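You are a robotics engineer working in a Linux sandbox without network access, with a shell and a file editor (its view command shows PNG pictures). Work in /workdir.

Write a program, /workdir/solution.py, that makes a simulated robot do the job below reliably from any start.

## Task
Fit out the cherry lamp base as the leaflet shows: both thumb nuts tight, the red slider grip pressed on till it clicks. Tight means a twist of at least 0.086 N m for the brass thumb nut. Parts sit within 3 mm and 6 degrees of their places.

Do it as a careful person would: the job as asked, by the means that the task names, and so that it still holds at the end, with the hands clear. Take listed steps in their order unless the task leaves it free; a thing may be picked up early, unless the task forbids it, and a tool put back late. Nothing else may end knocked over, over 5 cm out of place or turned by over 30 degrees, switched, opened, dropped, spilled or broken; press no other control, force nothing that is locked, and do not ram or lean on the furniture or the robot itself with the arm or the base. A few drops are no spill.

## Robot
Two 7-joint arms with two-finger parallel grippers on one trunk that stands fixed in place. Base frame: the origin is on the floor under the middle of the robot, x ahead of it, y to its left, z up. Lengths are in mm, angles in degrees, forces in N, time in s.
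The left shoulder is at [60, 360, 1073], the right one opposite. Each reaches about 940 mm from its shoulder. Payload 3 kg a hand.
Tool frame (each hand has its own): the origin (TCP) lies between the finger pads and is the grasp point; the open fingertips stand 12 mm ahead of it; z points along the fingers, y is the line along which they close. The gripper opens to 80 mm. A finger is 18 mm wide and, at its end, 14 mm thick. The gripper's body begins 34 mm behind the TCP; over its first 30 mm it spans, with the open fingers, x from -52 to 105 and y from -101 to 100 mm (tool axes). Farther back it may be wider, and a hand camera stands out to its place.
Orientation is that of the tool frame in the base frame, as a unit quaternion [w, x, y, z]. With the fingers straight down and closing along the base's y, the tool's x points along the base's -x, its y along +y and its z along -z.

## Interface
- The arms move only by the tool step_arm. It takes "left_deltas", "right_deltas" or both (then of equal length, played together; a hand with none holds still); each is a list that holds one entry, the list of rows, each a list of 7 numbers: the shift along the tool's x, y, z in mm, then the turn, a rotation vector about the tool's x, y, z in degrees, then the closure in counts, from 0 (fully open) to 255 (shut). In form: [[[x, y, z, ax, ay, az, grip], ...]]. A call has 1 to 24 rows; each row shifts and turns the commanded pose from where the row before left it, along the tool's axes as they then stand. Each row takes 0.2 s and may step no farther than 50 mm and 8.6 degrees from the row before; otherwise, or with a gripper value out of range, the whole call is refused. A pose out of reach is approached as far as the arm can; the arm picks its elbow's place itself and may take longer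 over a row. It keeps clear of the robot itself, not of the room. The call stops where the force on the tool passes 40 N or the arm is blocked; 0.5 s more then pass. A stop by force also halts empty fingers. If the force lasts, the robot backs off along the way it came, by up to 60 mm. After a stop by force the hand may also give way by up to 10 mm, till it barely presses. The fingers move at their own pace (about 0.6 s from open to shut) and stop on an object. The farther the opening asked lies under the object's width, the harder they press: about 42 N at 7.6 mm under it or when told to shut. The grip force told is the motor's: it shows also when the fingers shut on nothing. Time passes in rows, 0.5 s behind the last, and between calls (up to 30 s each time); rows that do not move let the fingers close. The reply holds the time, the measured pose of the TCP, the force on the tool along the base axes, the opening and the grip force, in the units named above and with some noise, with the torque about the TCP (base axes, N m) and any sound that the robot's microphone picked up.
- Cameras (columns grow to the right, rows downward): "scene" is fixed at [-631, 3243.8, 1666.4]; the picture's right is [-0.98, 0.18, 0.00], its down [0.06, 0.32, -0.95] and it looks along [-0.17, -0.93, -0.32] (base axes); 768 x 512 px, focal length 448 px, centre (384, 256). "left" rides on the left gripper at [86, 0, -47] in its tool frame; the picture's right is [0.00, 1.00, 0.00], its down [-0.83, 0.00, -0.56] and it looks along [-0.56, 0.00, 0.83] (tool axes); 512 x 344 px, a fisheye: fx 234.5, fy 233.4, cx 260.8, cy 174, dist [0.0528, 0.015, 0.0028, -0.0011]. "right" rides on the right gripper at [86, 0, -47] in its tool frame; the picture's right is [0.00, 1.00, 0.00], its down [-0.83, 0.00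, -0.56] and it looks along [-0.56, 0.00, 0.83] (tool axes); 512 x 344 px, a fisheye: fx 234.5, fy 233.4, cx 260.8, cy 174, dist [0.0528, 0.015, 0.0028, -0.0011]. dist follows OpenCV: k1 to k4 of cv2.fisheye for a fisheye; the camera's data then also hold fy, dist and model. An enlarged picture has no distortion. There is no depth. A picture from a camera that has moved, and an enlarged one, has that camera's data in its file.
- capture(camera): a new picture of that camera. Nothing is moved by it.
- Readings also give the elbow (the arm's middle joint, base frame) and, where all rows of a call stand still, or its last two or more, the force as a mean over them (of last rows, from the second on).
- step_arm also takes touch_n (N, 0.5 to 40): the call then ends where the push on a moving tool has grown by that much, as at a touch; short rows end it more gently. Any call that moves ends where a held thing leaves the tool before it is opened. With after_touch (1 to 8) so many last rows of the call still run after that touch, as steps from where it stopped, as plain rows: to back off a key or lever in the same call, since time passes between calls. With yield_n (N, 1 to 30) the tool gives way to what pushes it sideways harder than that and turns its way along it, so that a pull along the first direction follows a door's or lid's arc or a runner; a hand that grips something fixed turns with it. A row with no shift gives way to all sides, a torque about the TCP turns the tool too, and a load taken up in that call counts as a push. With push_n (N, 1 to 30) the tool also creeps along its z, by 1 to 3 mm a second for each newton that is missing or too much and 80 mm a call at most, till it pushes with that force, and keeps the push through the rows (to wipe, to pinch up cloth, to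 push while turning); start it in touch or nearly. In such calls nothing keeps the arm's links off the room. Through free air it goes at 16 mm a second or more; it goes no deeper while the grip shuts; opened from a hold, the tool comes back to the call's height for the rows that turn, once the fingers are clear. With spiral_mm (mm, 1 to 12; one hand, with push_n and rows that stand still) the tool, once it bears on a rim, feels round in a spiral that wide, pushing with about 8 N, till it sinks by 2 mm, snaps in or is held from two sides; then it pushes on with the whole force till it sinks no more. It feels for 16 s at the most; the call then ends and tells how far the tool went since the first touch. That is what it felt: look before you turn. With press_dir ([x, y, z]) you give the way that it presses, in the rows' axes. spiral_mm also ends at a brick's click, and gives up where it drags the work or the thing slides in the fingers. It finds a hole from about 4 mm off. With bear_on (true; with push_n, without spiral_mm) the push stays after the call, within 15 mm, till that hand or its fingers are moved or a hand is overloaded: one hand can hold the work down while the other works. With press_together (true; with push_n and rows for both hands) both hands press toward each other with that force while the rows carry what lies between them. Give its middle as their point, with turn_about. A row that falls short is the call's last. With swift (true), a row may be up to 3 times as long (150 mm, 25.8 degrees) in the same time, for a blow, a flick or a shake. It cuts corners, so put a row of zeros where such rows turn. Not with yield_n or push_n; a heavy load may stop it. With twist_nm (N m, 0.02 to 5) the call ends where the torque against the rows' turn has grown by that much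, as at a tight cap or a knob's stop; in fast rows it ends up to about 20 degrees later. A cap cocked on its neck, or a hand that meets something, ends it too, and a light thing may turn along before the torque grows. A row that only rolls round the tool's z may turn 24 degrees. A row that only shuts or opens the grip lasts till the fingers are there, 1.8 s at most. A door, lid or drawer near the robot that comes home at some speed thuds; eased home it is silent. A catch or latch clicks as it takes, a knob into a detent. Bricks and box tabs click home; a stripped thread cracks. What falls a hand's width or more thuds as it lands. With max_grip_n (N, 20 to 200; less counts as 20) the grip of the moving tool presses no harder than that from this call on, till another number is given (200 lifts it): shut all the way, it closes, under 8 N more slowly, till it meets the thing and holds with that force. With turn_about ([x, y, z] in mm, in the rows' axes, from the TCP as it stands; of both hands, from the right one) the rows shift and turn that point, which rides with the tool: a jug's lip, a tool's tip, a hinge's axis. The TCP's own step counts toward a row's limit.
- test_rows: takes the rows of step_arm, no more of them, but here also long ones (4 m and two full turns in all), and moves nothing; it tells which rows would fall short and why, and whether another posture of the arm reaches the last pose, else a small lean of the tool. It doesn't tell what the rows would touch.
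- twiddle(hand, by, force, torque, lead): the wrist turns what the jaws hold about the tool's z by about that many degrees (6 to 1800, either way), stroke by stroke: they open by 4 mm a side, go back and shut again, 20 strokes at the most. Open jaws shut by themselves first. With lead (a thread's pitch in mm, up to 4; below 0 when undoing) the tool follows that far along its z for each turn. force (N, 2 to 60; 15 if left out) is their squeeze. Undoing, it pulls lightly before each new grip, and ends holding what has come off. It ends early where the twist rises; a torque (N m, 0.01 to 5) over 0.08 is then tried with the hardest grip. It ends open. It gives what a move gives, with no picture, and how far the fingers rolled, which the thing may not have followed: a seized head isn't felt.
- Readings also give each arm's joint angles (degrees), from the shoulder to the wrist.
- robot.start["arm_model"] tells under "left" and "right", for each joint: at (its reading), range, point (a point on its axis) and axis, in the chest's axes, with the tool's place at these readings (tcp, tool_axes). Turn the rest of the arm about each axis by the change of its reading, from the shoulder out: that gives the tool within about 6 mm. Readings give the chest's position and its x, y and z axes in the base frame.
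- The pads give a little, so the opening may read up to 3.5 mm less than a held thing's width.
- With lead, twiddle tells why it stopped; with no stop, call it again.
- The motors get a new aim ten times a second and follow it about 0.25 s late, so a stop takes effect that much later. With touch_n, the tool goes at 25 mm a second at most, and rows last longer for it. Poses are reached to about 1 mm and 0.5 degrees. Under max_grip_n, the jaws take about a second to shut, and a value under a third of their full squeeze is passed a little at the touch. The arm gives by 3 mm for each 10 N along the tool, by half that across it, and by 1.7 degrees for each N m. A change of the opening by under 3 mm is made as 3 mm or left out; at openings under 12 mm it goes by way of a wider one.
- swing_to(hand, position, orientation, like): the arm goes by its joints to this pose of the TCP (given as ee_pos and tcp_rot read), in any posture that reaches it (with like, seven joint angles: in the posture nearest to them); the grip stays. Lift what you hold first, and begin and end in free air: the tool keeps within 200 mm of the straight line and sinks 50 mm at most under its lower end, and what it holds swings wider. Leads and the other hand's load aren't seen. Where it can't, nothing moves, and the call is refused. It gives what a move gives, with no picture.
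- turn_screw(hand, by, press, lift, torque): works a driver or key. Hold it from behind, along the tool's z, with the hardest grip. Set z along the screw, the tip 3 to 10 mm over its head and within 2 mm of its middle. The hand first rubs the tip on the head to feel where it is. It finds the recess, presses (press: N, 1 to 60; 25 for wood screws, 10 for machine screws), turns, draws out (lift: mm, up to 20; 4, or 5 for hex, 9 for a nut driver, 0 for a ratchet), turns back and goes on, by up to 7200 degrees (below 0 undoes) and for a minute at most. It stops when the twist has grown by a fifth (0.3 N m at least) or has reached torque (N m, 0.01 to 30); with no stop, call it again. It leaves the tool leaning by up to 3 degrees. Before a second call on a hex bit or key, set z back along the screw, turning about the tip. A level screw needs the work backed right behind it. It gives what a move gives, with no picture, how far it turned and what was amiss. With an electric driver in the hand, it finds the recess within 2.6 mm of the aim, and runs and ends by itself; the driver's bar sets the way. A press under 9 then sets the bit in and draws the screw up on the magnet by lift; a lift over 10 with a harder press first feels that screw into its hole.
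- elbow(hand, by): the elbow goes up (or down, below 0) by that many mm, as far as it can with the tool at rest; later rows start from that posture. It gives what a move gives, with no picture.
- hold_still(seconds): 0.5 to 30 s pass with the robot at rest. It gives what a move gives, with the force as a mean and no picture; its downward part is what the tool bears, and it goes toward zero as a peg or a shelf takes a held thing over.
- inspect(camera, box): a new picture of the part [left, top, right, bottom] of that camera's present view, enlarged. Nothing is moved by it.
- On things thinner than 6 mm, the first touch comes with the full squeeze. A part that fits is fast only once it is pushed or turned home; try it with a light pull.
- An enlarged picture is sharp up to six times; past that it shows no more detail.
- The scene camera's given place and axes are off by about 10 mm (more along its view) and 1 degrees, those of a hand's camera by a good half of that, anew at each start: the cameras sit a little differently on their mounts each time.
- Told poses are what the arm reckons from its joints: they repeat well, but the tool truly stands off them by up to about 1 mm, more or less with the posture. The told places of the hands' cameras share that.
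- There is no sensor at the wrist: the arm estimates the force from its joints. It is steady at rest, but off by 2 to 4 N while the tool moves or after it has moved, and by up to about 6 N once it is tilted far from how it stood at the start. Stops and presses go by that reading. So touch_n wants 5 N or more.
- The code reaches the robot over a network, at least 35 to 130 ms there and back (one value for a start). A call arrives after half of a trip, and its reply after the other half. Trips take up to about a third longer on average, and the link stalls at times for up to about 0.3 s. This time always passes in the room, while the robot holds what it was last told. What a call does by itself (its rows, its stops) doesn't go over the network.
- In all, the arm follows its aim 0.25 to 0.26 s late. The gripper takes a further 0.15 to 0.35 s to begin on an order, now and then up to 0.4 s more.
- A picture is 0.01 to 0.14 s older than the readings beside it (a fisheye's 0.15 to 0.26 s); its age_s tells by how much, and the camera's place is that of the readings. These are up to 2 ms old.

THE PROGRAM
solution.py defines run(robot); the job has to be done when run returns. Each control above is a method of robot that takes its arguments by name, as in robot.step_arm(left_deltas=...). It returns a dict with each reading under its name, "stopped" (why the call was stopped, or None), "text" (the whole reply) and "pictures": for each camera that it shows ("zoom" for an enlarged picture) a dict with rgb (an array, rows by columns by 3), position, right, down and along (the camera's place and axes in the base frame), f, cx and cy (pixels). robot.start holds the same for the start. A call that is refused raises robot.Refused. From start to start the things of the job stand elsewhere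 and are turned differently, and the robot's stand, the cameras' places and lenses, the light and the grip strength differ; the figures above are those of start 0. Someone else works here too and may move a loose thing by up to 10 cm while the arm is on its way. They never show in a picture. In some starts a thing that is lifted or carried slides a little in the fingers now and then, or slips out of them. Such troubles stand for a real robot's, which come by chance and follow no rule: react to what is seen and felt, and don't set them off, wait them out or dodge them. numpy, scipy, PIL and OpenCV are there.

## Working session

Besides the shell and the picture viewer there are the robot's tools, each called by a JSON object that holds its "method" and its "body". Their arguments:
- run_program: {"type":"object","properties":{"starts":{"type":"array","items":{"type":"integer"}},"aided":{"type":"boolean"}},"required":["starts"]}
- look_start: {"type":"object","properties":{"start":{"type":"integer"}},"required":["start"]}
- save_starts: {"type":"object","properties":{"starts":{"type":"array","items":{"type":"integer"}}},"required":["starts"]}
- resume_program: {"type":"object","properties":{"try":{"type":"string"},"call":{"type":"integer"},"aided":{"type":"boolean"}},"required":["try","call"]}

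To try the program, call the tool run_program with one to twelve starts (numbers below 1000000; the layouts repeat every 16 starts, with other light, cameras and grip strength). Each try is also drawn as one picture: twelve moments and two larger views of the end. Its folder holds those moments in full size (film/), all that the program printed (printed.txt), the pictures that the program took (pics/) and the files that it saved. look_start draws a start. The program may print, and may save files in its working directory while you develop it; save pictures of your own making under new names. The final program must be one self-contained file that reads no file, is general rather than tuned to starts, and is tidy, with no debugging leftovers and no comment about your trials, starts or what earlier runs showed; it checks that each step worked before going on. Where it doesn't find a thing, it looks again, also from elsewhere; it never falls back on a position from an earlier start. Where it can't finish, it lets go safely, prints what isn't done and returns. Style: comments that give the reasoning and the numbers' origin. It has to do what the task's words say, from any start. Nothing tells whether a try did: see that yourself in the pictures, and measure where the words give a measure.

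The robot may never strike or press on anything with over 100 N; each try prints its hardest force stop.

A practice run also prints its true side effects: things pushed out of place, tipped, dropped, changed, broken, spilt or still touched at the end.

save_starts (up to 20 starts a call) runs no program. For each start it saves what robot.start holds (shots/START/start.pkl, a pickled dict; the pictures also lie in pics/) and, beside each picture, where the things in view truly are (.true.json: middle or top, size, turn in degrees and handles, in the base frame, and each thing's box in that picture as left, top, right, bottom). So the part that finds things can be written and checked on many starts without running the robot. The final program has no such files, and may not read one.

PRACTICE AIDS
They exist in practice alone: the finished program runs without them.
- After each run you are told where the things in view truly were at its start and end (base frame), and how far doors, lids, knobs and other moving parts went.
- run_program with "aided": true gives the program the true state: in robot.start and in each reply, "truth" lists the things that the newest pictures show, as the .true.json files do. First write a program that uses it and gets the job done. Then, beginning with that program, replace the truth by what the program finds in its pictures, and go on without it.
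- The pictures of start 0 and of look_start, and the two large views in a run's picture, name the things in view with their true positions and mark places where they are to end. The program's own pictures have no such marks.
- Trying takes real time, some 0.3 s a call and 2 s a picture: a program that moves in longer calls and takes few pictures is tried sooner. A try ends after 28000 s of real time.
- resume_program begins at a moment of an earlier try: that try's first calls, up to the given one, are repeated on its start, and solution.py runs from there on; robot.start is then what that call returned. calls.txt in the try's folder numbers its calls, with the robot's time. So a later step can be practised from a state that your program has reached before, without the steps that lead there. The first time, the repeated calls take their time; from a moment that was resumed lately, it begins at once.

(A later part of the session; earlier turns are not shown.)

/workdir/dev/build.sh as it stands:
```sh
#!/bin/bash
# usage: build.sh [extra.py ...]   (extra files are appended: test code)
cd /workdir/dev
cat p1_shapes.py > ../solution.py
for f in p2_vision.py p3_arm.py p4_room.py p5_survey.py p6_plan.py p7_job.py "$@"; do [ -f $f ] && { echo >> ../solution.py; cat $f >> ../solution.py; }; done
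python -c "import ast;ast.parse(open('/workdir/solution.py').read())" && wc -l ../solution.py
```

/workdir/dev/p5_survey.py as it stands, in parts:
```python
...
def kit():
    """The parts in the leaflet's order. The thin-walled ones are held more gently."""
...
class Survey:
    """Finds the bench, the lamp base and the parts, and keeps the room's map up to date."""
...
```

```bash
cd /workdir/dev && cat p7_job.py x_log.py lib.py t_plan.py load.py
```

```text
# ------------------------------------------------------------------------------ handling

TOUCH = 8.0         # N; the arm's estimate of the force is off by up to 6
STEP = 1.5          # of a descent by feel
HELD_BACK = 1.5     # a free arm lands within 1 mm of its aim; held back this far, it presses with 4 N
# The fits have 0.8 to 1.2 mm of play, so these shifts in the hand's x and y cover 2 mm around the aim.
SEARCH = ((0, 0), (1, 0), (-1, 0), (0, 1), (0, -1), (2, 0), (-2, 0), (1.3, 1.3), (-1.3, -1.3), (1.3, -1.3), (-1.3, 1.3))
# Spreads of a held part's pose about the pads: x level and along them, y from pad to pad, z up.
JUST_GRIPPED = (0.4, 0.8, 0.4, 0.4, 0.6, 1.0)
CARRIED = (0.25, 0.2, 3.0, 0.3, 4.0, 0.4)       # it can slide down or swing about the pads
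PITCH = 0.8         # of the studs' thread; a nut runs down in six turns
TIGHTEN = 0.15      # N m; the task's 0.086 with room for the error of the wrist's estimate


class Job:
    """Fits the parts one after the other."""

    def __init__(self, link, parts):
        self.link, self.parts = link, parts
        self.arms = [Arm(link, name) for name in ("left", "right")]
        self.survey = Survey(self.arms, parts)
        self.room, self.base = self.survey.room, self.survey.base
        self.planner = Planner(self.survey)

    def fitted(self):
        return [part for part in self.parts if part.done]

    # Looking

    def sight(self, arm, part):
        """Takes a close look at a part that lies free; says whether it is there."""
        view = arm.zoom_on(part.outline(12))
        seen = Body(part.shape, part.pose)
        support = Fit([view], [(seen, part.spread(LEVEL))], self.survey.bodies(part)).search()
        log('sight', part.name, round(support, 2), six(inv(part.pose) @ seen.pose), view=view, bodies=[seen])
        if support < 0.4 or not self.survey.coloured_like(part, seen, [view]):
            return False
        part.pose = seen.pose
        return True

    def look_at_load(self, arm, part, spread):
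        """Measures how the part sits between the pads.

        One picture tells little about depth, so the fit may only move the part as it can have moved.
        """
        if arm.opening < arm.gripped - 3:
            raise Trouble(f"the {part.name} has slipped out of the fingers")
        body = Body(part.shape, arm.pose @ arm.held)
        view = arm.zoom_on(body.outline(6), most=344)
        across = view.tool[:3, 1]
        pads = flat(*apply(view.tool, (0, 0, 8)), np.degrees(np.arctan2(-across[0], across[1])))
        seen = Pivoted(part.shape, pads, inv(pads) @ view.tool @ arm.held)
        fit = Fit([view], [(seen, part.spread(spread))])
        support = fit.search()
        log('load', part.name, round(support, 2), six(inv(pads) @ seen.pose), arm.opening, view=view, bodies=[seen])
        if support < 0.35:
            raise Trouble(f"the {part.name} does not sit in the fingers as it should")
        arm.hold(part, inv(view.tool) @ seen.pose @ seen.inner)

    def look_at_base(self, arm, part):
        """Measures the base from over the seat, where the arm's own errors are those of the fitting."""
        view = arm.zoom_on(self.survey.base_middle(), most=300)
        screens = self.fitted() + ([] if arm.held is None else [Body(part.shape, arm.pose @ arm.held)])
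        seen = Body(self.base.shape, self.base.pose)
        support = Fit([view], [(seen, (1, 1, 0.05, 0.02, 0.02, 0.4))], screens).refine(10)
        if support < 0.45:
            support = Fit([view], [(seen, (6, 6, 0.05, 0.02, 0.02, 3))], screens).search()
        log('base', round(support, 2), six(inv(self.base.pose) @ seen.pose), view=view, bodies=[seen], screens=screens + [seen])
        if support < 0.4:
            self.survey.stale = True
            raise Trouble("the lamp base is not where it was")
        self.survey.move_base(seen.pose)

    def look_at_stem(self, arm, part):
        """The slider's stem shares the module's play on the studs; returns where it is on the base."""
        stem = Body(stem_shape(), self.base.pose)
        view = arm.zoom_on(stem.outline(8))
        support = Fit([view], [(stem, (0.8, 0.8, 0.2, 0.02, 0.02, 0.3))], [Body(part.shape, arm.pose @ arm.held)]).search()
        log('stem', round(support, 2), six(inv(self.base.pose) @ stem.pose), view=view, bodies=[stem])
        return frame((inv(self.base.pose) @ stem.pose)[:3, 3] * (1, 1, 0) * (support > 0.4))

    def seated(self, arm, part, over=0.0):
        """Whether the picture shows the part in its seat, or `over` mm higher."""
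        seat = raised(self.base.pose @ part.seat, over)
        seen = Body(part.shape, seat)
        view = arm.zoom_on(seen.outline(8), most=344)
        others = [self.base] + [other for other in self.fitted() if other is not part]
        support = Fit([view], [(seen, part.spread((0.7, 0.7, 2, 1.5, 1.5, 1.5)))], others).search()
        off = inv(seat) @ seen.pose
        log('check', part.name, round(support, 2), six(off), view=view, bodies=[seen], screens=others + [seen])
        # The task allows 3 mm and 6 degrees; the rest is for the error of the measurement.
        return support > 0.38 and norm(off[:3, 3]) < 2.5 and norm(turn_vector(off[:3, :3])) < 4

    # Moving

    def rise(self, arm, by=HOVER):
        stopped = arm.line(raised(arm.pose, by), 12)
        if stopped:
            raise Trouble(f"the {arm.name} hand is caught: {stopped}")

    def feel_down(self, arm, goal, mouth):
        """Lowers the hand to `goal`, the last stretch step by step; returns how far above it stuck.

        The told pose shows a touch far sooner than the estimated force. Above `mouth` the hand is
        still free, and its aim is corrected by what it missed the last step by.
        """
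        heights = np.arange(0, mouth + 2.5 * STEP, STEP)[::-1]
        if arm.aim[2, 3] > goal[2, 3] + heights[0] + 25:
            arm.line(raised(goal, heights[0] + 20), 12, touch_n=TOUCH)
        arm.line(raised(goal, heights[0] + STEP), 5, touch_n=TOUCH)
        bias = np.zeros(3)
        for height in heights:
            miss = (arm.pose - goal)[:3, 3]
            if miss[2] > height + STEP + HELD_BACK:
                break
            if height + STEP > mouth:
                bias -= 0.5 * miss * (1, 1, 0)
            arm.line(frame(bias) @ raised(goal, height))
        log('down', (arm.pose - goal)[:3, 3].round(1), arm.reading('force'))
        return (arm.pose - goal)[2, 3]

    def let_go(self, arm):
        arm.open_to(jaws_for(arm.opening))
        arm.hold(None, None)

    def approach(self, part):
        """Brings a hand over the part, wherever that lies by now. Returns the way planned for it."""
        for _ in range(4):
            if part.pose is None or self.survey.stale:
                self.survey.sweep()
            if part.pose is None:
                raise Trouble(f"the {part.name} is not to be seen")
            way = self.planner.plan(part, raised(self.base.pose @ part.seat, part.drop))
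            self.room.update(self.survey.bodies())
            self.room.park(self.room.other(way.arm))
            way.arm.open_to(jaws_for(way.width))
            self.room.travel(way.arm, raised(part.pose @ way.grasp, HOVER))
            expected = part.pose
            if not self.sight(way.arm, part):
                part.misses.append(part.pose[:3, 3])
                part.pose = None
            elif norm((part.pose - expected)[:3, 3]) < 3:
                return way
        raise Trouble(f"the {part.name} is never where it was seen")

    def pick(self, part):
        way = self.approach(part)
        arm, pose, part.pose = way.arm, part.pose, None
        short = self.feel_down(arm, pose @ way.grasp, 0)
        if short > 2:
            raise Trouble(f"the fingers landed {short:.0f} mm too high at the {part.name}")
        arm.open_to(0, max_grip_n=part.squeeze)
        log('closed', arm.opening, way.width, arm.reading('grasp_force'))
        if abs(arm.opening - way.width + 1) > 3:        # the pads give a little
            raise Trouble(f"the fingers closed to {arm.opening:.1f} mm on the {part.name}, not to {way.width}")
        held = inv(arm.pose) @ pose
        held[1, 3] = 0      # the closing fingers have centred it
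        arm.gripped = arm.opening
        arm.hold(part, held)
        self.look_at_load(arm, part, JUST_GRIPPED)
        self.room.update(self.survey.bodies())
        self.rise(arm)
        return way

    def put_down(self, arm, part, spot):
        self.room.travel(arm, raised(spot @ inv(arm.held), HOVER))
        self.look_at_load(arm, part, CARRIED)
        self.feel_down(arm, raised(spot @ inv(arm.held), -0.3), 3)
        part.pose = spot
        self.let_go(arm)
        self.rise(arm)

    def bring(self, part):
        """Gets the part over its seat. Returns the arm, and the pose on the base to lower it to."""
        for _ in range(3):
            way = self.pick(part)
            if way.final:
                on_base = inv(self.base.pose) @ way.goal
                self.room.travel(way.arm, raised(way.goal @ inv(way.arm.held), HOVER))
                self.look_at_load(way.arm, part, CARRIED)
                self.look_at_base(way.arm, part)
                return way.arm, on_base
            self.put_down(way.arm, part, way.goal)
        raise Trouble(f"no grasp on the {part.name} leaves room at its seat")

    def insert(self, arm, part, on_base, taken):
        """Lowers the part till `taken` says that it has gone in, trying round about the aim."""
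        for x, y in SEARCH:
            hand = self.base.pose @ on_base @ inv(arm.held)
            across = hand[:3, 1]
            hand = frame(x * np.cross(across, (0, 0, 1)) + y * across) @ hand
            if taken(hand):
                return
            arm.line(raised(arm.pose, 6), 3)
            self.look_at_load(arm, part, CARRIED)       # the touch may have tipped it
        raise Trouble(f"the {part.name} does not go into its place")

    # The three kinds of fitting

    def lay_in(self, arm, part, on_base):
        self.insert(arm, part, on_base, lambda hand: self.feel_down(arm, hand, part.mouth - part.drop) < 2.2)
        self.let_go(arm)
        self.rise(arm)

    def screw_on(self, arm, part, on_base):
        def caught(hand):
            """Sets the nut on the stud. If the thread has taken it, it resists a light pull."""
            self.feel_down(arm, raised(hand, part.mouth - 2.5), 2.5)
            touch = arm.pose
            arm.line(raised(touch, 3.5), 2)     # about 7 N; at 11 the base begins to tip
            lifted = (arm.pose - touch)[2, 3]
            log('pull', round(lifted, 1), arm.reading('force'))
            if lifted < 1.6:
                arm.line(touch)
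            return lifted < 1.6
        self.insert(arm, part, on_base, caught)
        rolled = arm.twiddle(90)[0]
        arm.hold(None, None)
        # From now on the tool's axis is the stud's, so that the strokes don't drag the base about.
        stud = self.base.pose @ part.seat
        arm.line(frame(stud[:3, 3] + (0, 0, part.mouth + part.tip + 12), arm.aim[:3, :3]))
        stops = 0
        while stops < 2 and rolled < 8 * 360:
            more, stopped = arm.twiddle(720 if rolled < 5 * 360 else 240)
            rolled += more
            stops = stops + 1 if stopped else 0
            log('twiddle', more, stopped, (arm.pose - stud)[:3, 3].round(1))
            if stopped and "twist" not in stopped:
                raise Trouble(f"the {part.name} was lost while turning it: {stopped}")
        # A last stroke with the hardest grip: the pads only slip at well over the twist asked for.
        arm.open_to(0)
        arm.rows([(0, 0, 0, 0, 0, 4)] * 8)
        log('stroke', arm.opening, arm.reading('grasp_force'))
        self.let_go(arm)
        self.rise(arm)

    def press(self, arm):
        """Pushes straight down till the click; push fits go home under 25 N or less."""
        start = arm.pose
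        for depth in np.arange(2, 23, 2):       # the arm gives by 1 mm for each 1.7 N
            if self.link.clicked or arm.reading("force")[2] > 32 or arm.line(raised(start, -depth), 1):
                break
        log('press', depth, self.link.clicked, arm.reading('force'), (arm.pose - start)[:3, 3].round(1))
        arm.line(start, 5)

    def snap_on(self, arm, part, on_base):
        on_base = self.look_at_stem(arm, part) @ on_base
        self.link.clicked = False
        self.insert(arm, part, on_base, lambda hand: self.feel_down(arm, raised(hand, 1.5), part.mouth - 1.5) < 2)
        self.press(arm)
        self.let_go(arm)
        if not self.link.clicked:       # it has slid up between the pads: the fingertips press on its top
            self.rise(arm, 25)
            arm.open_to(0)
            top = self.base.pose @ on_base @ (0, 0, part.height + 12, 1)
            self.feel_down(arm, frame(top[:3], arm.aim[:3, :3]), 3)
            self.press(arm)
        self.rise(arm)
        if not self.link.clicked:
            raise Trouble(f"the {part.name} has not clicked")

    def fit(self, part):
        arm, on_base = self.bring(part)
        {"thumb nut": self.screw_on, "slider grip": self.snap_on}.get(part.name, self.lay_in)(arm, part, on_base)
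        if not self.seated(arm, part):
            self.look_at_base(arm, part)
            if not self.seated(arm, part):
                raise Trouble(f"the {part.name} does not sit in its place")
        part.pose, part.done = self.base.pose @ part.seat, True

    def free_hands(self, part):
        """After a trouble: sets down what a hand still holds, and lifts the hands clear."""
        for arm in self.arms:
            if arm.held is not None and arm.opening > 5:
                self.rise(arm, 40)
                self.put_down(arm, part, self.planner.resting_place(arm, part))
            elif arm.pose[2, 3] < HIGH - 60:
                self.let_go(arm)
                self.rise(arm)
            arm.hold(None, None)

    def work(self):
        for part in self.parts:
            for _ in range(4):
                try:
                    self.fit(part)
                    checkpoint(self, part.name)
                    break
                except Trouble as trouble:
                    print(f"Setback: {trouble}.")
                    checkpoint(self, 'trouble')
                    self.free_hands(part)
            else:
                return


def run(robot):
    parts = kit()
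    try:
        job = Job(Link(robot), parts)
        job.work()
        for arm in job.arms:
            job.room.park(arm)
    except (Trouble, robot.Refused) as trouble:
        print(f"Given up: {trouble}.")
    missing = [part.name for part in parts if not part.done]
    print(f"Not done: {', '.join(missing)}." if missing else "The lamp base is fitted out.")

# ---- development logging
import pickle
np.set_printoptions(suppress=True,linewidth=200,precision=2)
LOG={'n':0,'link':None}
def six(p): return np.r_[p[:3,3],turn_vector(p[:3,:3])].round(2)
def log(*a,view=None,bodies=(),screens=None):
    if view is not None:
        LOG['n']+=1; k=1
        im=np.ascontiguousarray((255*(view.rgb[...,::-1]/255)**0.7).astype(np.uint8))
        for b in bodies:
            p=apply(b.pose,b.edges(view.pose[:3,3])); p=p[view.sees(p[:,::2],bodies if screens is None else screens).all(1)]
            for q in view.project(p): cv2.polylines(im,[(q[1:4]*16).astype(np.int32)],False,(0,255,0),1,cv2.LINE_AA,4)
        cv2.imwrite(f"o{LOG['n']:03d}_{a[0]}.jpg",im[::-1,::-1])
        pickle.dump(dict(data=view.data,opening=view.opening,error=view.arm.camera_error,mount=view.arm.camera_mount,poses=[b.pose for b in bodies],what=a[:2]),open(f"o{LOG['n']:03d}_{a[0]}.pkl",'wb'))
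        a=a+(f"#{LOG['n']}",)
    print(f"[{LOG['link'].last['clock']:.0f} c{LOG['link'].calls}]" if LOG['link'] else '',*a)
_call=Link.call
def _logged(self,tool,**k):
    LOG['link']=self; self.calls=getattr(self,'calls',0)+1
    r=_call(self,tool,**k)
    t=r.get('text','')
    if r.get('heard'): print('   HEARD:',r['heard'])
    if r.get('stopped') and 'twist' not in r['stopped']: print('   STOP:',tool,r['stopped'][:90])
    return r
Link.call=_logged

class _P(pickle.Pickler):
    def persistent_id(self,o):
        if LOG['link'] is not None and o is LOG['link'].robot: return ('robot',)
        if isinstance(o,type) and globals().get(o.__name__) is o and o.__module__==Link.__module__: return ('g',o.__name__)
        if type(o).__name__=='function' and o.__module__==Link.__module__: return ('f',o.__name__)
        return None
def checkpoint(job,name=''):
    with open(f"state_c{job.link.calls}.pkl",'wb') as f: _P(f).dump(job)
    log('checkpoint',name)
def restore(robot,path):
    class U(pickle.Unpickler):
        def persistent_load(self,p):
            return robot if p[0]=='robot' else globals().get(p[1])
    job=U(open(path,'rb')).load()
    for old,new in zip(job.parts,kit()):
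        keep={k:getattr(old,k) for k in ('pose','done','misses') if hasattr(old,k)}
        old.__class__=new.__class__; old.__dict__.update(new.__dict__); old.__dict__.update(keep)
    job.link.last=robot.start; LOG['link']=job.link
    return job
import pickle,numpy as np,sys,cv2,glob,subprocess
sys.path.insert(0,'/workdir/dev')
from mont import mont
src=''.join(open('/workdir/dev/'+f).read()+'\n' for f in ('p1_shapes.py','p2_vision.py','p3_arm.py','p4_room.py','p5_survey.py','p6_plan.py','p7_job.py','x_log.py'))
__name__='sol'
exec(compile(src,'sol','exec'),globals())
class R: start=None
def overlay(view,bodies,screens=None):
    im=np.ascontiguousarray((255*(view.rgb[...,::-1]/255)**0.7).astype(np.uint8))
    for b in bodies:
        p=apply(b.pose,b.edges(view.pose[:3,3])); p=p[view.sees(p[:,::2],bodies if screens is None else screens).all(1)]
        for q in view.project(p): cv2.polylines(im,[(q[1:4]*16).astype(np.int32)],False,(0,255,0),1,cv2.LINE_AA,4)
    return im[::-1,::-1]
from load import *
ims=[]
def why(pl,p,pose):
    R=pl.room; out=[]
    for arm in pl.survey.arms:
        for yaw,w in zip(p.yaws,p.widths):
            if np.isnan(w): continue
            H=np.array([pose@p.grasp(yaw,l) for l in LEANS]); j,ok=arm.chain.solve(H); j2,ok2=arm.chain.solve(raised(H,HOVER)); wg=R.wall_gap(arm,j)
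            pts=np.r_[finger_points(jaws_for(w)),HAND]
            for h,l,o,o2,g in zip(H,LEANS,ok,ok2,wg):
                if not o: continue
                c,z=R.cells(apply(h,pts)); pen=R.grown[0][c]-z; i=pen.argmax()
                out.append((max(pen[i],6-g),arm.name,round(wrap(yaw+yaw_of(pose))),l,bool(o2),round(g),pts[i].round(),apply(h,pts[i]).round(),int((pen>0).sum())))
    out.sort(key=lambda o:o[0])
    for o in out[:3]: print('      ',round(o[0],1),*o[1:])

for s in map(int,sys.argv[1:]):
    link,arms,fish,zoom,tr=load(s); t0=time.time(); print('=====',s)
    parts=kit(); sv=Survey(arms,parts); sv.scan=lambda b:(fish,zoom)
    import load as L_; L_.log=lambda *a:None
    sv.sweep(); L_.log=print
    for p in parts:
        T=[t for t in tr if t['name'].split()[-1]==p.name.split()[-1]]
        if p.pose is None:
            T=[t for t in T if all(q.pose is None or norm(q.pose[:2,3]-t['centre'][:2])>8 for q in parts)]
            print('MISSING',p.name,[t['centre'] for t in T]); p.pose=flat(*T[0]['centre'][:2],BENCH_Z,T[0]['yaw'])
        elif min(norm(p.pose[:2,3]-t['centre'][:2]) for t in T)>4: print('WRONG',p.name,p.pose[:3,3],[t['centre'] for t in T])
    sv.room.update(sv.bodies())
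    H=sv.room.heights[::-1,::-1][60:380,100:560]
    im=cv2.applyColorMap((H.clip(0,127)*2).astype(np.uint8),cv2.COLORMAP_TURBO); im[H<1]=0; ims.append(im)
    pl=Planner(sv); t1=time.time()
    for p in parts:
        try:
            for _ in range(3):
                arm,g,w,goal,final=pl.plan(p,raised(sv.base.pose@p.seat,p.drop)); p.pose=raised(goal,-p.drop*final)
                if final: break
        except Trouble as e: print('TROUBLE',e); why(pl,p,p.pose); why(pl,p,raised(sv.base.pose@p.seat,p.drop)); p.pose=sv.base.pose@p.seat
        p.done=True
    print('times',round(t1-t0,1),round(time.time()-t1,1))
cv2.imwrite(f'v{sys.argv[1]}.png',mont(ims,4,(391,272),sys.argv[1:]))
import pickle,time,json,sys
from mont import *
exec(''.join(open(f'/workdir/dev/{f}.py').read() for f in ('p1_shapes','p2_vision','p3_arm','p4_room','p5_job')))
np.set_printoptions(suppress=True,linewidth=170,precision=2)
class R_: pass
NAMES={'cherry lamp base':'base','pocket liner':'liner','dimmer module':'module','dimmer insert':'insert','stepped switch plate':'plate','pierced dome':'dome','brass thumb nut':'nut','slider grip':'grip'}
def load(s):
    st,out,tr=pickle.load(open(f'/workdir/dev/data/scan{s}.pkl','rb'))
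    r=R_(); r.start=st; link=Link(r); arms=[Arm(link,n) for n in('left','right')]
    fish=[];zoom=[]
    for n,f,z,rd in out:
        link.last=rd; a=arms[n=='right']; fish.append(a.view(f)); zoom.append(a.view(z))
    return link,arms,fish,zoom,tr
def true_bench(s):
    return flat(727,294,BENCH_Z,45) if s==13 else flat(722+50*(s in(5,10)),-208-50*(s in(2,6)),BENCH_Z)
def draw(view,bodies,k=1,gamma=0.7,screens=None):
    im=cv2.resize((255*(view.rgb[...,::-1]/255)**gamma).astype(np.uint8),None,fx=k,fy=k,interpolation=cv2.INTER_CUBIC)
    for b in bodies:
        p=apply(b.pose,b.edges(view.pose[:3,3])); p=p[view.sees(p[:,::2],bodies if screens is None else screens).all(1)]
        for q in (view.project(p)+.5)*k-.5:
            cv2.polylines(im,[(q[1:4]*16).astype(np.int32)],False,(0,255,0),1,cv2.LINE_AA,4)
    return im[::-1,::-1]
log=print
```

```bash
cd /workdir/dev && sed -i "s/('p1_shapes','p2_vision','p3_arm','p4_room','p5_job')/('p1_shapes','p2_vision','p3_arm','p4_room','p5_survey','p6_plan','p7_job')/" load.py && python - <<'E'
s=open('t_plan.py').read()
s=s.replace("parts=kit(); sv=Survey(arms,parts); sv.scan=lambda b:(fish,zoom)","""parts=kit()
    for a in arms: a.zoom=(lambda a: lambda box:a.first_view)(a)
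    sv=Survey(arms,parts); sv.scan=lambda b:(fish,zoom); sv.circle_base=lambda:[]""")
s=s.replace("arm,g,w,goal,final=pl.plan","_,arm,g,w,goal,final=pl.plan")
open('t_plan.py','w').write(s)
E
./build.sh x_log.py; (python t_plan.py 13 14 9 4 > o1.txt 2>&1 &) ; sleep 1; echo ok
```

```text
1759 ../solution.py
ok
```

{"method": "run_program", "body": {"starts": [17]}}

```text
start 17: the program ran to its end; ended at 842 s after 821 calls; force stops 1, the hardest at 40 N; side effects: none; picture: runs/028_start17/film.png
truly, at the start (base frame, mm): cherry lamp base middle [785.0, -172.0, 785.0], turned -99.0 degrees; pocket liner middle [630.0, -115.0, 753.0], turned -169.0 degrees; dimmer module middle [790.0, 17.0, 760.0], turned -2.0 degrees; dimmer insert middle [632.0, 71.0, 745.0], turned -55.0 degrees; stepped switch plate middle [792.0, -412.0, 756.0], turned 0.0 degrees; pierced dome middle [561.0, -326.0, 758.0], turned -21.0 degrees; brass thumb nut middle [622.0, -442.0, 745.0], turned 168.0 degrees; brass thumb nut middle [696.0, -431.0, 745.0], turned 127.0 degrees; slider grip middle [642.0, -261.0, 746.0], turned 43.0 degrees; small buffing block middle [587.0, 200.0, 758.0], turned -84.0 degrees; dusting brush middle [662.0, 160.0, 775.0], turned -90.0 degrees; filler wax stick middle [652.0, 220.0, 771.0], turned -90.0 degrees; sealed polish flask middle [712.0, 215.0, 776.0], turned -90.0 degrees; sealed wax pot middle [787.0, 210.0, 757.0], turned -90.0 degrees
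truly, at the end (base frame, mm): cherry lamp base middle [783.0, -171.0, 785.0], turned -99.0 degrees; dimmer module middle [758.0, -166.0, 783.0], turned 81.0 degrees; dimmer insert middle [758.0, -166.0, 791.0], turned 81.0 degrees; stepped switch plate middle [758.0, -167.0, 790.0], turned 81.0 degrees; pierced dome middle [561.0, -326.0, 758.0], turned -21.0 degrees; brass thumb nut middle [765.0, -122.0, 803.0], turned -136.0 degrees; brass thumb nut middle [561.0, -8.0, 745.0], turned 142.0 degrees; slider grip middle [642.0, -261.0, 746.0], turned 43.0 degrees
1 grasp [ 0.  0. 16.] lean 0 yaw 0 clear [12.  8.] to seat 6
[710 c683] sight thumb nut 0.69 [-0.12  0.37  0.   -0.   -0.    0.  ] #67
[716 c688] down [0.3 0.2 0.3] [0.5, -0.2, 2.1]
[717 c689] closed 14.7 15.8 30.6
[718 c691] load thumb nut 0.85 [ 0.18  0.06  0.49  0.01 -0.2  -0.  ] 14.7 #68
[724 c695] load thumb nut 0.86 [ 0.01 -0.01 -0.01 -0.   -0.11  0.  ] 14.7 #69
[724 c696] base 0.46 [ 0.26  0.03  0.    0.   -0.    0.04] #70
[732 c703] down [0.  0.1 0.5] [0.4, -1.6, 1.6]
[733 c704] pull 3.5 [0.7, -1.1, 0.1]
[735 c707] load thumb nut 0.85 [-0.01 -0.    0.   -0.01  0.01  0.  ] 14.7 #71
[740 c713] down [0.  0.1 0.5] [0.1, -0.1, 1.2]
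[742 c714] pull 3.5 [-0.2, -1.0, -0.6]
[744 c717] load thumb nut 0.86 [ 0.   -0.01 -0.   -0.   -0.    0.  ] 14.7 #72
[749 c723] down [-0.2 -0.7  0.3] [0.8, 1.0, 1.6]
[750 c724] pull 3.5 [-0.6, 1.7, 1.0]
[753 c727] load thumb nut 0.85 [-0.02  0.    0.01 -0.   -0.01  0.  ] 14.7 #73
[758 c733] down [-0.1  0.   0.4] [0.5, 0.9, 1.9]
[759 c734] pull 3.8 [-0.8, 0.7, -0.5]
[761 c737] load thumb nut 0.86 [ 0.01 -0.01 -0.01 -0.01  0.01  0.  ] 14.7 #74
[767 c743] down [0.3 0.1 0.5] [-1.1, 0.6, 0.8]
[768 c744] pull 3.6 [-0.5, -0.6, -2.3]
[770 c747] load thumb nut 0.86 [-0.02  0.    0.01 -0.01  0.02  0.  ] 14.7 #75
[776 c753] down [0.2 0.3 0. ] [0.2, 0.5, 2.3]
[776 c754] pull 3.7 [-0.8, 0.9, 0.3]
[779 c757] load thumb nut 0.86 [-0.01 -0.    0.01 -0.01  0.    0.  ] 14.7 #76
[784 c763] down [ 0.5 -0.5  0.5] [0.5, 0.9, -0.2]
[785 c764] pull 3.7 [-0.3, 0.0, -1.5]
[788 c767] load thumb nut 0.86 [-0.02  0.    0.01 -0.    0.01 -0.  ] 14.7 #77
[793 c773] down [-0.2 -0.1  0.6] [0.5, 1.2, 2.1]
[794 c774] pull 3.8 [-1.2, 1.4, -0.7]
[796 c777] load thumb nut 0.86 [-0.01 -0.    0.01 -0.    0.    0.  ] 14.7 #78
[802 c783] down [ 0.2 -0.6  0.6] [0.7, 1.2, 1.6]
[803 c784] pull 3.5 [-0.3, 0.0, -1.1]
[805 c787] load thumb nut 0.85 [-0.01  0.    0.01 -0.    0.01  0.  ] 14.7 #79
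[810 c793] down [-0.4 -0.   0.7] [0.5, -0.8, 0.7]
[812 c794] pull 3.6 [1.4, 0.3, -0.2]
[814 c797] load thumb nut 0.85 [-0.01 -0.    0.   -0.    0.    0.  ] 14.7 #80
[819 c803] down [0.1 0.2 0.2] [-0.5, 0.9, 2.3]
[820 c804] pull 3.0 [0.5, 0.9, 0.9]
[822 c807] load thumb nut 0.86 [ 0.    0.    0.01 -0.   -0.02 -0.  ] 14.7 #81
Setback: the thumb nut does not go into its place.
[822 c807] checkpoint trouble
[827 c811] load thumb nut 0.78 [ 0.03 -0.01 -0.01 -0.01  0.01  0.  ] 14.7 #82
[835 c818] down [0.3 0.1 0.6] [1.0, 2.4, 1.1]
Not done: thumb nut, thumb nut, slider grip, pierced dome.
```

```bash
cd /workdir && cat runs/028_start17/printed.txt | cut -c1-170 | head -150; cat dev/o1.txt | cut -c1-200
```

```text
[56 c52] found switch plate 1.02@[ 792.1 -412.1  752.4] 0.75@[ 799.7 -416.4  740.4]
[56 c52] found dimmer module 1.05@[789.8  16.8 740.3]
[56 c52] found pocket liner 1.22@[ 630.3 -114.7  740.7]
[56 c52] found dimmer insert 1.50@[631.6  71.4 740.6] 0.82@[638.6  61.6 740.4]
[56 c52] found pierced dome 1.11@[ 561.1 -325.9  740.3]
[56 c52] found slider grip 1.29@[ 641.9 -260.4  740.5] 0.93@[ 644.2 -262.8  740.5]
[56 c52] found thumb nut 1.09@[ 622.3 -442.5  740.3] 0.91@[ 696.  -431.3  740.4]
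[56 c52] found thumb nut 0.91@[ 696.  -431.3  740.4]
[56 c52] plan pocket liner right merit 11.0 grasp [ 0.  0. 30.] lean 0 yaw 11 clear [12.  3.] to seat 81
[71 c56] sight pocket liner 0.56 [ 0.67 -0.36 -0.12  0.   -0.    0.11] #1
[78 c61] down [0.7 0.3 0.6] [0.0, -0.6, 2.4]
[80 c62] closed 41.6 42.6 30.5
[81 c64] load pocket liner 0.59 [ 0.05 -0.02  0.02  0.01 -0.18 -0.12] 41.6 #2
[87 c68] load pocket liner 0.55 [ 0.02  0.05 -2.61  0.05 -0.37 -0.02] 41.6 #3
[87 c69] base 0.68 [-0.2   0.15  0.   -0.   -0.   -0.09] #4
[102 c85] down [-0.2  0.1  0.2] [1.4, 0.3, 1.0]
[106 c89] check pocket liner 0.45 [-0.16 -0.05 -0.87 -0.4   0.51  0.21] #5
[106 c89] checkpoint pocket liner
[106 c89] plan dimmer module right merit 8.8 grasp [ 2. -0. 37.] lean 16 yaw -2 clear [12.  5.] to seat 81
[112 c93] sight dimmer module 0.75 [-0.15  0.12  0.22  0.    0.    0.04] #6
[119 c98] down [-0.2  0.4 -0.4] [0.5, 1.4, 1.0]
[120 c99] closed 24.1 24.1 29.8
[121 c101] load dimmer module 0.7 [ 0.1  -0.06  0.21  0.18  0.36  0.15] 24.1 #7
[128 c105] load dimmer module 0.66 [-0.12 -0.04  0.13 -0.   -0.1  -0.02] 24.1 #8
[128 c106] base 0.71 [ 0.36 -0.13  0.   -0.   -0.    0.07] #9
[145 c124] down [ 0.1 -0.3  1.1] [0.4, 1.8, 2.1]
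[149 c128] check dimmer module 0.68 [ 0.18 -0.11 -0.2  -0.1  -0.   -0.1 ] #10
[149 c128] checkpoint dimmer module
[149 c128] plan dimmer insert right merit 10.8 grasp [ 0.  0. 14.] lean 0 yaw -55 clear [8. 3.] to seat 81
[157 c132] sight dimmer insert 0.79 [-0.17 -0.46  0.18  0.   -0.   -0.18] #11
[164 c137] down [-0.1 -0.1  0.1] [-0.4, -0.4, 3.4]
[165 c138] closed 33.9 34.4 30.2
[167 c140] load dimmer insert 0.75 [-0.01 -0.    0.31 -0.05 -0.05 -0.01] 33.9 #12
[174 c144] load dimmer insert 0.73 [ 0.17  0.    0.02 -0.01  0.17  0.01] 33.9 #13
[174 c145] base 0.72 [-0.34 -0.12 -0.   -0.    0.   -0.  ] #14
[186 c157] down [0.2 0.3 0.8] [0.3, -0.8, 2.1]
[191 c161] check dimmer insert 0.76 [-0.14  0.26  0.68 -0.14 -0.19 -0.11] #15
[191 c161] checkpoint dimmer insert
[191 c161] plan switch plate right merit 11.0 grasp [ 0.  0. 15.] lean 0 yaw 0 clear [12.  3.] to seat 81
[196 c165] sight switch plate 0.71 [-0.11  0.1  -0.01  0.    0.   -0.08] #16
[203 c170] down [ 0.1 -0.2  0.5] [-1.7, -0.2, 3.2]
[204 c171] closed 61.6 61.5 30.2
[206 c173] load switch plate 0.64 [ 0.05  0.13  0.26 -0.06 -0.17  0.08] 61.6 #17
[211 c177] load switch plate 0.61 [-0.21 -0.02  0.07 -0.05 -0.   -0.01] 61.6 #18
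[211 c178] base 0.65 [ 0.38 -0.03 -0.   -0.    0.    0.03] #19
[225 c192] down [0.6 0.1 0.3] [-0.2, 0.3, 3.0]
[229 c196] check switch plate 0.66 [-0.22  0.45  0.17 -0.24  0.11 -0.22] #20
[229 c196] checkpoint switch plate
[229 c196] plan thumb nut right merit 14.1 grasp [ 0.  0. 16.] lean 0 yaw -60 clear [12.  8.] to seat 6
[237 c200] sight thumb nut 0.64 [ 0.4  -0.4   0.01 -0.   -0.   -0.  ] #21
[243 c205] down [ 0.1  0.3 -0. ] [2.3, -0.1, 2.2]
[244 c206] closed 15.0 15.8 30.2
[246 c208] load thumb nut 0.81 [ 0.24 -0.04  0.44 -0.01 -0.21 -0.  ] 15.0 #22
[252 c212] load thumb nut 0.84 [ 0.01 -0.   -0.   -0.   -0.13 -0.  ] 15.0 #23
[252 c213] base 0.59 [ 0.1   0.11  0.01  0.    0.   -0.14] #24
[260 c220] down [-0.3 -0.1  1.5] [-0.1, -0.5, 3.2]
[262 c221] pull 4.1 [1.1, -2.0, 0.6]
[264 c224] load thumb nut 0.73 [0.03 0.01 0.58 0.03 0.46 0.  ] 14.7 #25
[270 c230] down [-0.3  0.   1.9] [0.0, -0.4, 6.4]
[271 c231] pull 4.0 [0.9, -0.6, 0.0]
[273 c234] load thumb nut 0.87 [-0.    0.   -0.79 -0.01 -0.17 -0.  ] 14.7 #26
[278 c240] down [ 0.3 -0.1  1.2] [-1.0, -0.3, 4.5]
[280 c241] pull 4.3 [0.7, -0.9, 1.7]
[282 c244] load thumb nut 0.74 [ 0.04  0.01  0.57 -0.03 -0.08  0.  ] 14.7 #27
[288 c250] down [0.1 0.3 1.9] [-2.2, -1.1, 4.2]
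[289 c251] pull 4.6 [-0.2, -1.6, -0.5]
[291 c254] load thumb nut 0.84 [ 0.06 -0.   -0.49 -0.03 -0.39 -0.  ] 14.7 #28
[296 c260] down [ 0.7 -0.2  2.4] [0.1, 0.9, 3.3]
[298 c261] pull 3.9 [0.0, 0.7, 1.0]
[300 c264] load thumb nut 0.85 [ 0.05  0.   -0.01 -0.03 -0.02  0.  ] 14.7 #29
[306 c270] down [-0.2  0.   1.9] [0.4, 1.7, 3.2]
[307 c271] pull 4.5 [0.9, -1.0, 0.3]
[309 c274] load thumb nut 0.81 [-0.12  0.   -0.61  0.01 -0.81  0.  ] 14.7 #30
[315 c280] down [-0.2  0.4  2.1] [-1.7, -1.2, 4.8]
[316 c281] pull 4.3 [-0.8, -1.3, 0.3]
[318 c284] load thumb nut 0.81 [-0.09 -0.01  0.07  0.01 -0.07 -0.  ] 14.7 #31
   STOP: step_arm stopped in row 1 (right hand): the force on the tool passed its limit at 40 N (the reading
[323 c289] down [ 0.4 -0.7  3.1] [-0.3, -1.2, 0.9]
[324 c290] pull 3.3 [0.0, -0.4, 0.7]
[326 c293] load thumb nut 0.63 [-0.03  0.08 -0.34 -0.1   0.27  0.  ] 14.7 #32
[332 c299] down [0.2 0.  2.1] [-1.4, 0.6, 5.3]
[333 c300] pull 2.9 [0.5, 1.0, 0.6]
[335 c303] load thumb nut 0.64 [-0.    0.02 -0.   -0.1  -0.06  0.  ] 14.3 #33
[340 c309] down [-0.1  0.1  2.1] [-2.1, -0.1, 4.2]
[341 c310] pull 3.0 [-0.7, -0.3, -0.2]
[344 c313] load thumb nut 0.66 [-0.    0.01  0.   -0.1   0.01  0.  ] 14.3 #34
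[349 c319] down [0.1 0.1 2.4] [-1.0, 0.0, 5.0]
[350 c320] pull 3.9 [-0.2, 1.0, -0.6]
[352 c323] load thumb nut 0.66 [-0.03  0.01  0.01 -0.11 -0.03  0.  ] 14.3 #35
Setback: the thumb nut does not go into its place.
[352 c323] checkpoint trouble
[357 c327] load thumb nut 0.63 [-0.07  0.01  0.02 -0.07  0.06  0.  ] 14.3 #36
[365 c334] down [-0.6 -0.2  0.6] [-0.1, 1.4, 1.7]
[368 c336] plan thumb nut right merit 14.1 grasp [ 0.  0. 16.] lean 0 yaw 0 clear [12.  8.] to seat 6
[372 c340] sight thumb nut 0.68 [ 1.06  2.17 -0.   -0.   -0.    0.  ] #37
[379 c345] down [ 0.3  0.3 -0. ] [-0.4, -0.5, 3.2]
[380 c346] closed 15.0 15.8 30.1
[381 c348] load thumb nut 0.84 [ 0.49  0.05  0.57 -0.04 -0.03  0.  ] 15.0 #38
[386 c352] load thumb nut 0.8 [ 0.06 -0.02 -0.05 -0.02 -0.05 -0.  ] 15.0 #39
[386 c353] base 0.6 [-0.6  -0.17  0.    0.    0.   -0.11] #40
[394 c360] down [-0.5  0.   1.6] [-3.5, -1.5, 3.6]
[395 c361] pull 4.7 [1.4, -0.7, 0.2]
[398 c364] load thumb nut 0.72 [ 0.01  0.03  0.66 -0.02  0.7   0.  ] 14.7 #41
[402 c369] down [-0.1  0.6  4. ] [-0.3, 0.5, 6.3]
[404 c370] pull 4.0 [0.5, -0.7, 1.6]
[406 c373] load thumb nut 0.8 [ 0.07 -0.01 -2.16 -0.01 -0.05 -0.  ] 14.3 #42
[411 c379] down [0.4 0.3 2.1] [-2.3, -1.3, 6.0]
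[413 c380] pull 3.7 [-0.8, -0.5, 1.4]
[415 c383] load thumb nut 0.7 [ 0.01  0.    0.96 -0.03  6.21  0.  ] 14.3 #43
[420 c388] down [-0.4  0.6  3.2] [-1.0, 0.5, 3.1]
[421 c389] pull 4.2 [1.0, 1.7, 0.6]
[424 c392] load thumb nut 0.76 [ 0.04  0.01 -1.21  0.    0.19  0.  ] 14.3 #44
[429 c398] down [ 0.7 -0.   2.9] [-0.8, -0.7, 7.9]
[430 c399] pull 4.3 [1.3, 0.2, 1.4]
[433 c402] load thumb nut 0.75 [ 0.05 -0.02  0.   -0.    0.3  -0.  ] 14.3 #45
[438 c408] down [0.  0.6 2.8] [-1.6, -0.5, 7.7]
[440 c409] pull 4.8 [1.1, -1.0, 0.7]
[442 c412] load thumb nut 0.77 [ 0.05 -0.    0.01 -0.    0.23 -0.  ] 14.3 #46
[447 c417] down [-0.1  0.2  3.8] [-1.8, -0.6, 3.8]
[448 c418] pull 4.1 [-0.6, -2.1, 0.3]
[451 c421] load thumb nut 0.7 [ 0.01  0.02 -1.53 -0.    0.47  0.  ] 14.3 #47
[455 c426] down [0.3 0.2 3. ] [0.9, -0.8, 3.9]
[456 c427] pull 3.9 [-0.6, -1.4, 0.5]
[459 c430] load thumb nut 0.7 [ 0.04  0.03  0.05 -0.01  0.31  0.  ] 14.3 #48
[463 c435] down [-0.4  1.2  3.7] [-0.4, 3.8, 5.3]
[465 c436] pull 4.2 [1.0, 0.3, 1.0]
[467 c439] load thumb nut 0.71 [ 0.04  0.   -1.74 -0.01  0.24  0.  ] 14.3 #49
[473 c445] down [0.5 0.  2.8] [-1.8, -0.8, 7.6]
[475 c446] pull 2.8 [0.1, -1.2, 0.3]
[477 c449] load thumb nut 0.71 [ 0.03 -0.03  0.01 -0.02  0.55 -0.  ] 14.3 #50
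   STOP: step_arm stopped in row 1 (right hand): the held thing left the tool; the commanded pose is now the
[483 c454] down [-0.7  1.   4.7] [-0.2, 0.6, 2.3]
[484 c455] pull 3.8 [1.3, 0.0, 1.2]
Setback: the thumb nut has slipped out of the fingers.
[485 c456] checkpoint trouble
[521 c497] found pierced dome 1.11@[ 560.9 -325.7  740.4]
[521 c497] found slider grip 1.30@[ 641.9 -260.4  740.5] 0.89@[ 644.9 -263.5  740.4]
[521 c497] found thumb nut 0.92@[ 695.9 -431.2  740.3]
[521 c497] found thumb nut
[565 c537] found thumb nut
[565 c537] plan thumb nut right merit 14.1 grasp [ 0.  0. 16.] lean 0 yaw 0 clear [12.  8.] to seat 6
[577 c542] sight thumb nut 0.7 [ 0.68  0.32 -0.   -0.   -0.    0.  ] #51
[583 c547] down [-0.2 -0.2  0.5] [0.1, 0.5, 2.1]
[584 c548] closed 15.0 15.8 30.0
[586 c550] load thumb nut 0.85 [ 0.16  0.04  0.47 -0.04 -0.21  0.  ] 15.0 #52
[591 c554] load thumb nut 0.83 [ 0.   -0.01 -0.01 -0.02 -0.09 -0.  ] 15.0 #53
[591 c555] base 0.54 [-0.15 -1.27  0.    0.   -0.    0.22] #54
[599 c562] down [0.1 0.4 0.6] [0.5, -1.4, 2.8]
[600 c563] pull 3.5 [0.7, -1.5, 0.7]
[603 c566] load thumb nut 0.8 [-0.01 -0.    0.   -0.01  0.03 -0.  ] 15.0 #55
===== 13
plan pocket liner left merit 10.9 grasp [ 0.  0. 30.] lean 0 yaw -16 clear [12.  3.] to seat -43
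plan dimmer module left merit 10.9 grasp [ 0.  0. 36.] lean 0 yaw 95 clear [12.  3.] to seat -43
plan dimmer insert left merit 10.9 grasp [ 0.  0. 14.] lean 0 yaw 61 clear [12.  3.] to seat -43
TROUBLE no hand has the room and the reach to take the switch plate to its place
       -2.7 left -43 0 True 275 [  5. -38.  12.] [709. 276. 789.] 0
       -2.6 left -43 -5 True 255 [-9. 45. 12.] [776. 327. 789.] 0
       -2.6 left -43 5 True 296 [  9. -38.  12.] [706. 278. 789.] 0
plan thumb nut left merit 14.1 grasp [ 0.  0. 16.] lean 0 yaw 45 clear [12.  8.] to seat 32
plan thumb nut left merit 14.1 grasp [ 0.  0. 16.] lean 0 yaw 45 clear [12.  8.] to seat 47
plan slider grip left merit 14.2 grasp [ 0.  0. 14.] lean 0 yaw -11 clear [12. 12.] to seat -43
plan pierced dome left merit 10.6 grasp [-1.  2. 21.] lean 13 yaw -15 clear [12.  8.] to seat 47
times 11.3 2.6
===== 14
MISSING thumb nut [[764.0, -371.0, 745.0]]
plan pocket liner right merit 8.1 grasp [-3.  0. 32.] lean 20 yaw 3 clear [12.  5.] to seat 95
plan dimmer module right merit 10.9 grasp [ 0.  0. 36.] lean 0 yaw -75 clear [12.  3.] to seat -85
plan dimmer insert right merit 10.8 grasp [ 0.  0. 14.] lean 0 yaw 97 clear [12.  3.] to seat -85
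plan switch plate right merit 10.9 grasp [ 0.  0. 15.] lean 0 yaw 6 clear [12.  3.] to seat -85
TROUBLE no hand has the room and the reach to take the thumb nut to its place
       10.4 right -75 20 True -4 [  9. -26.  12.] [ 621. -508.  744.] 0
       1882.8 right 105 -40 True 16 [ 95.  16. -50.] [ 641. -547.  857.] 11
       1882.8 right 75 -40 True 31 [ 95.  -5. -50.] [ 644. -544.  857.] 11
       -4.3 right -85 0 True 145 [  9. -23.  12.] [ 697. -141.  797.] 0
       -4.3 right 95 0 True 145 [-9. 23. 12.] [ 697. -141.  797.] 0
       -4.2 right -85 -5 True 140 [-9. 19. 12.] [ 740. -155.  797.] 0
plan thumb nut right merit 8.7 grasp [ 0.  0. 16.] lean 0 yaw -81 clear [2. 8.] to seat 5
plan slider grip right merit 13.6 grasp [ 0.  0. 14.] lean 0 yaw -77 clear [12.  8.] to seat -85
plan pierced dome right merit 14.1 grasp [ 0.  0. 20.] lean 0 yaw 0 clear [12.  8.] to seat 5
times 13.7 4.9
===== 9
MISSING thumb nut [[880.0, -236.0, 745.0]]
plan pocket liner left merit 6.2 grasp [ 4. -0. 32.] lean 33 yaw -52 clear [12. 12.] to [ 563. -338.] -45
plan pocket liner right merit 10.9 grasp [ 0.  0. 30.] lean 0 yaw -45 clear [12.  3.] to seat -89
plan dimmer module right merit 10.9 grasp [ 0.  0. 36.] lean 0 yaw -28 clear [12.  3.] to seat -89
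plan dimmer insert right merit 10.9 grasp [ 0.  0. 14.] lean 0 yaw -48 clear [12.  3.] to seat -89
plan switch plate right merit 10.9 grasp [ 0.  0. 15.] lean 0 yaw -1 clear [12.  3.] to seat -89
plan thumb nut right merit 14.1 grasp [ 0.  0. 16.] lean 0 yaw 0 clear [12.  8.] to seat -14
TROUBLE no hand has the room and the reach to take the thumb nut to its place
       0.2 right 175 -13 True 108 [-20.  31. -34.] [ 848. -265.  786.] 2
       0.2 right 160 -13 True 112 [-20.  17. -34.] [ 847. -242.  786.] 6
       0.2 right -170 -13 True 105 [ -20. -101.  -34.] [ 834. -142.  786.] 11
       -4.3 right -89 0 True 107 [-2. 12. 12.] [ 750. -237.  798.] 0
       -4.3 right 91 0 True 107 [  2. -12.  12.] [ 750. -237.  798.] 0
       -4.2 right -89 -5 True 103 [ -9. -26.  12.] [ 713. -245.  798.] 0
plan slider grip right merit 10.7 grasp [-2.  0. 16.] lean 13 yaw 19 clear [12. 12.] to seat 91
plan pierced dome right merit 14.1 grasp [ 0.  0. 20.] lean 0 yaw 0 clear [12.  8.] to seat 1
times 13.0 7.2
===== 4
plan pocket liner left merit 9.1 grasp [ 0.  1. 31.] lean 10 yaw 74 clear [12. 12.] to [ 561. -293.] -90
plan pocket liner right merit 11.0 grasp [ 0.  0. 30.] lean 0 yaw 0 clear [12.  3.] to seat 77
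plan dimmer module right merit 11.0 grasp [ 0.  0. 36.] lean 0 yaw -6 clear [12.  3.] to seat 77
plan dimmer insert right merit 9.1 grasp [ 0.  0. 14.] lean 0 yaw -26 clear [12. 12.] to [ 561. -338.] 90
plan dimmer insert right merit 11.0 grasp [ 0.  0. 14.] lean 0 yaw 0 clear [12.  3.] to seat 77
plan switch plate right merit 11.0 grasp [ 0.  0. 15.] lean 0 yaw 0 clear [12.  3.] to seat 77
plan thumb nut right merit 14.1 grasp [ 0.  0. 16.] lean 0 yaw 0 clear [12.  8.] to seat 2
plan thumb nut right merit 9.6 grasp [-2. -0. 17.] lean 13 yaw 15 clear [12. 12.] to [ 561. -128.] 0
plan thumb nut right merit 14.1 grasp [ 0.  0. 16.] lean 0 yaw 0 clear [12.  8.] to seat 2
plan slider grip right merit 13.7 grasp [ 0.  0. 14.] lean 0 yaw 74 clear [12.  8.] to seat 77
plan pierced dome right merit 14.1 grasp [ 0.  0. 20.] lean 0 yaw 0 clear [12.  8.] to seat 2
times 12.0 33.1
```

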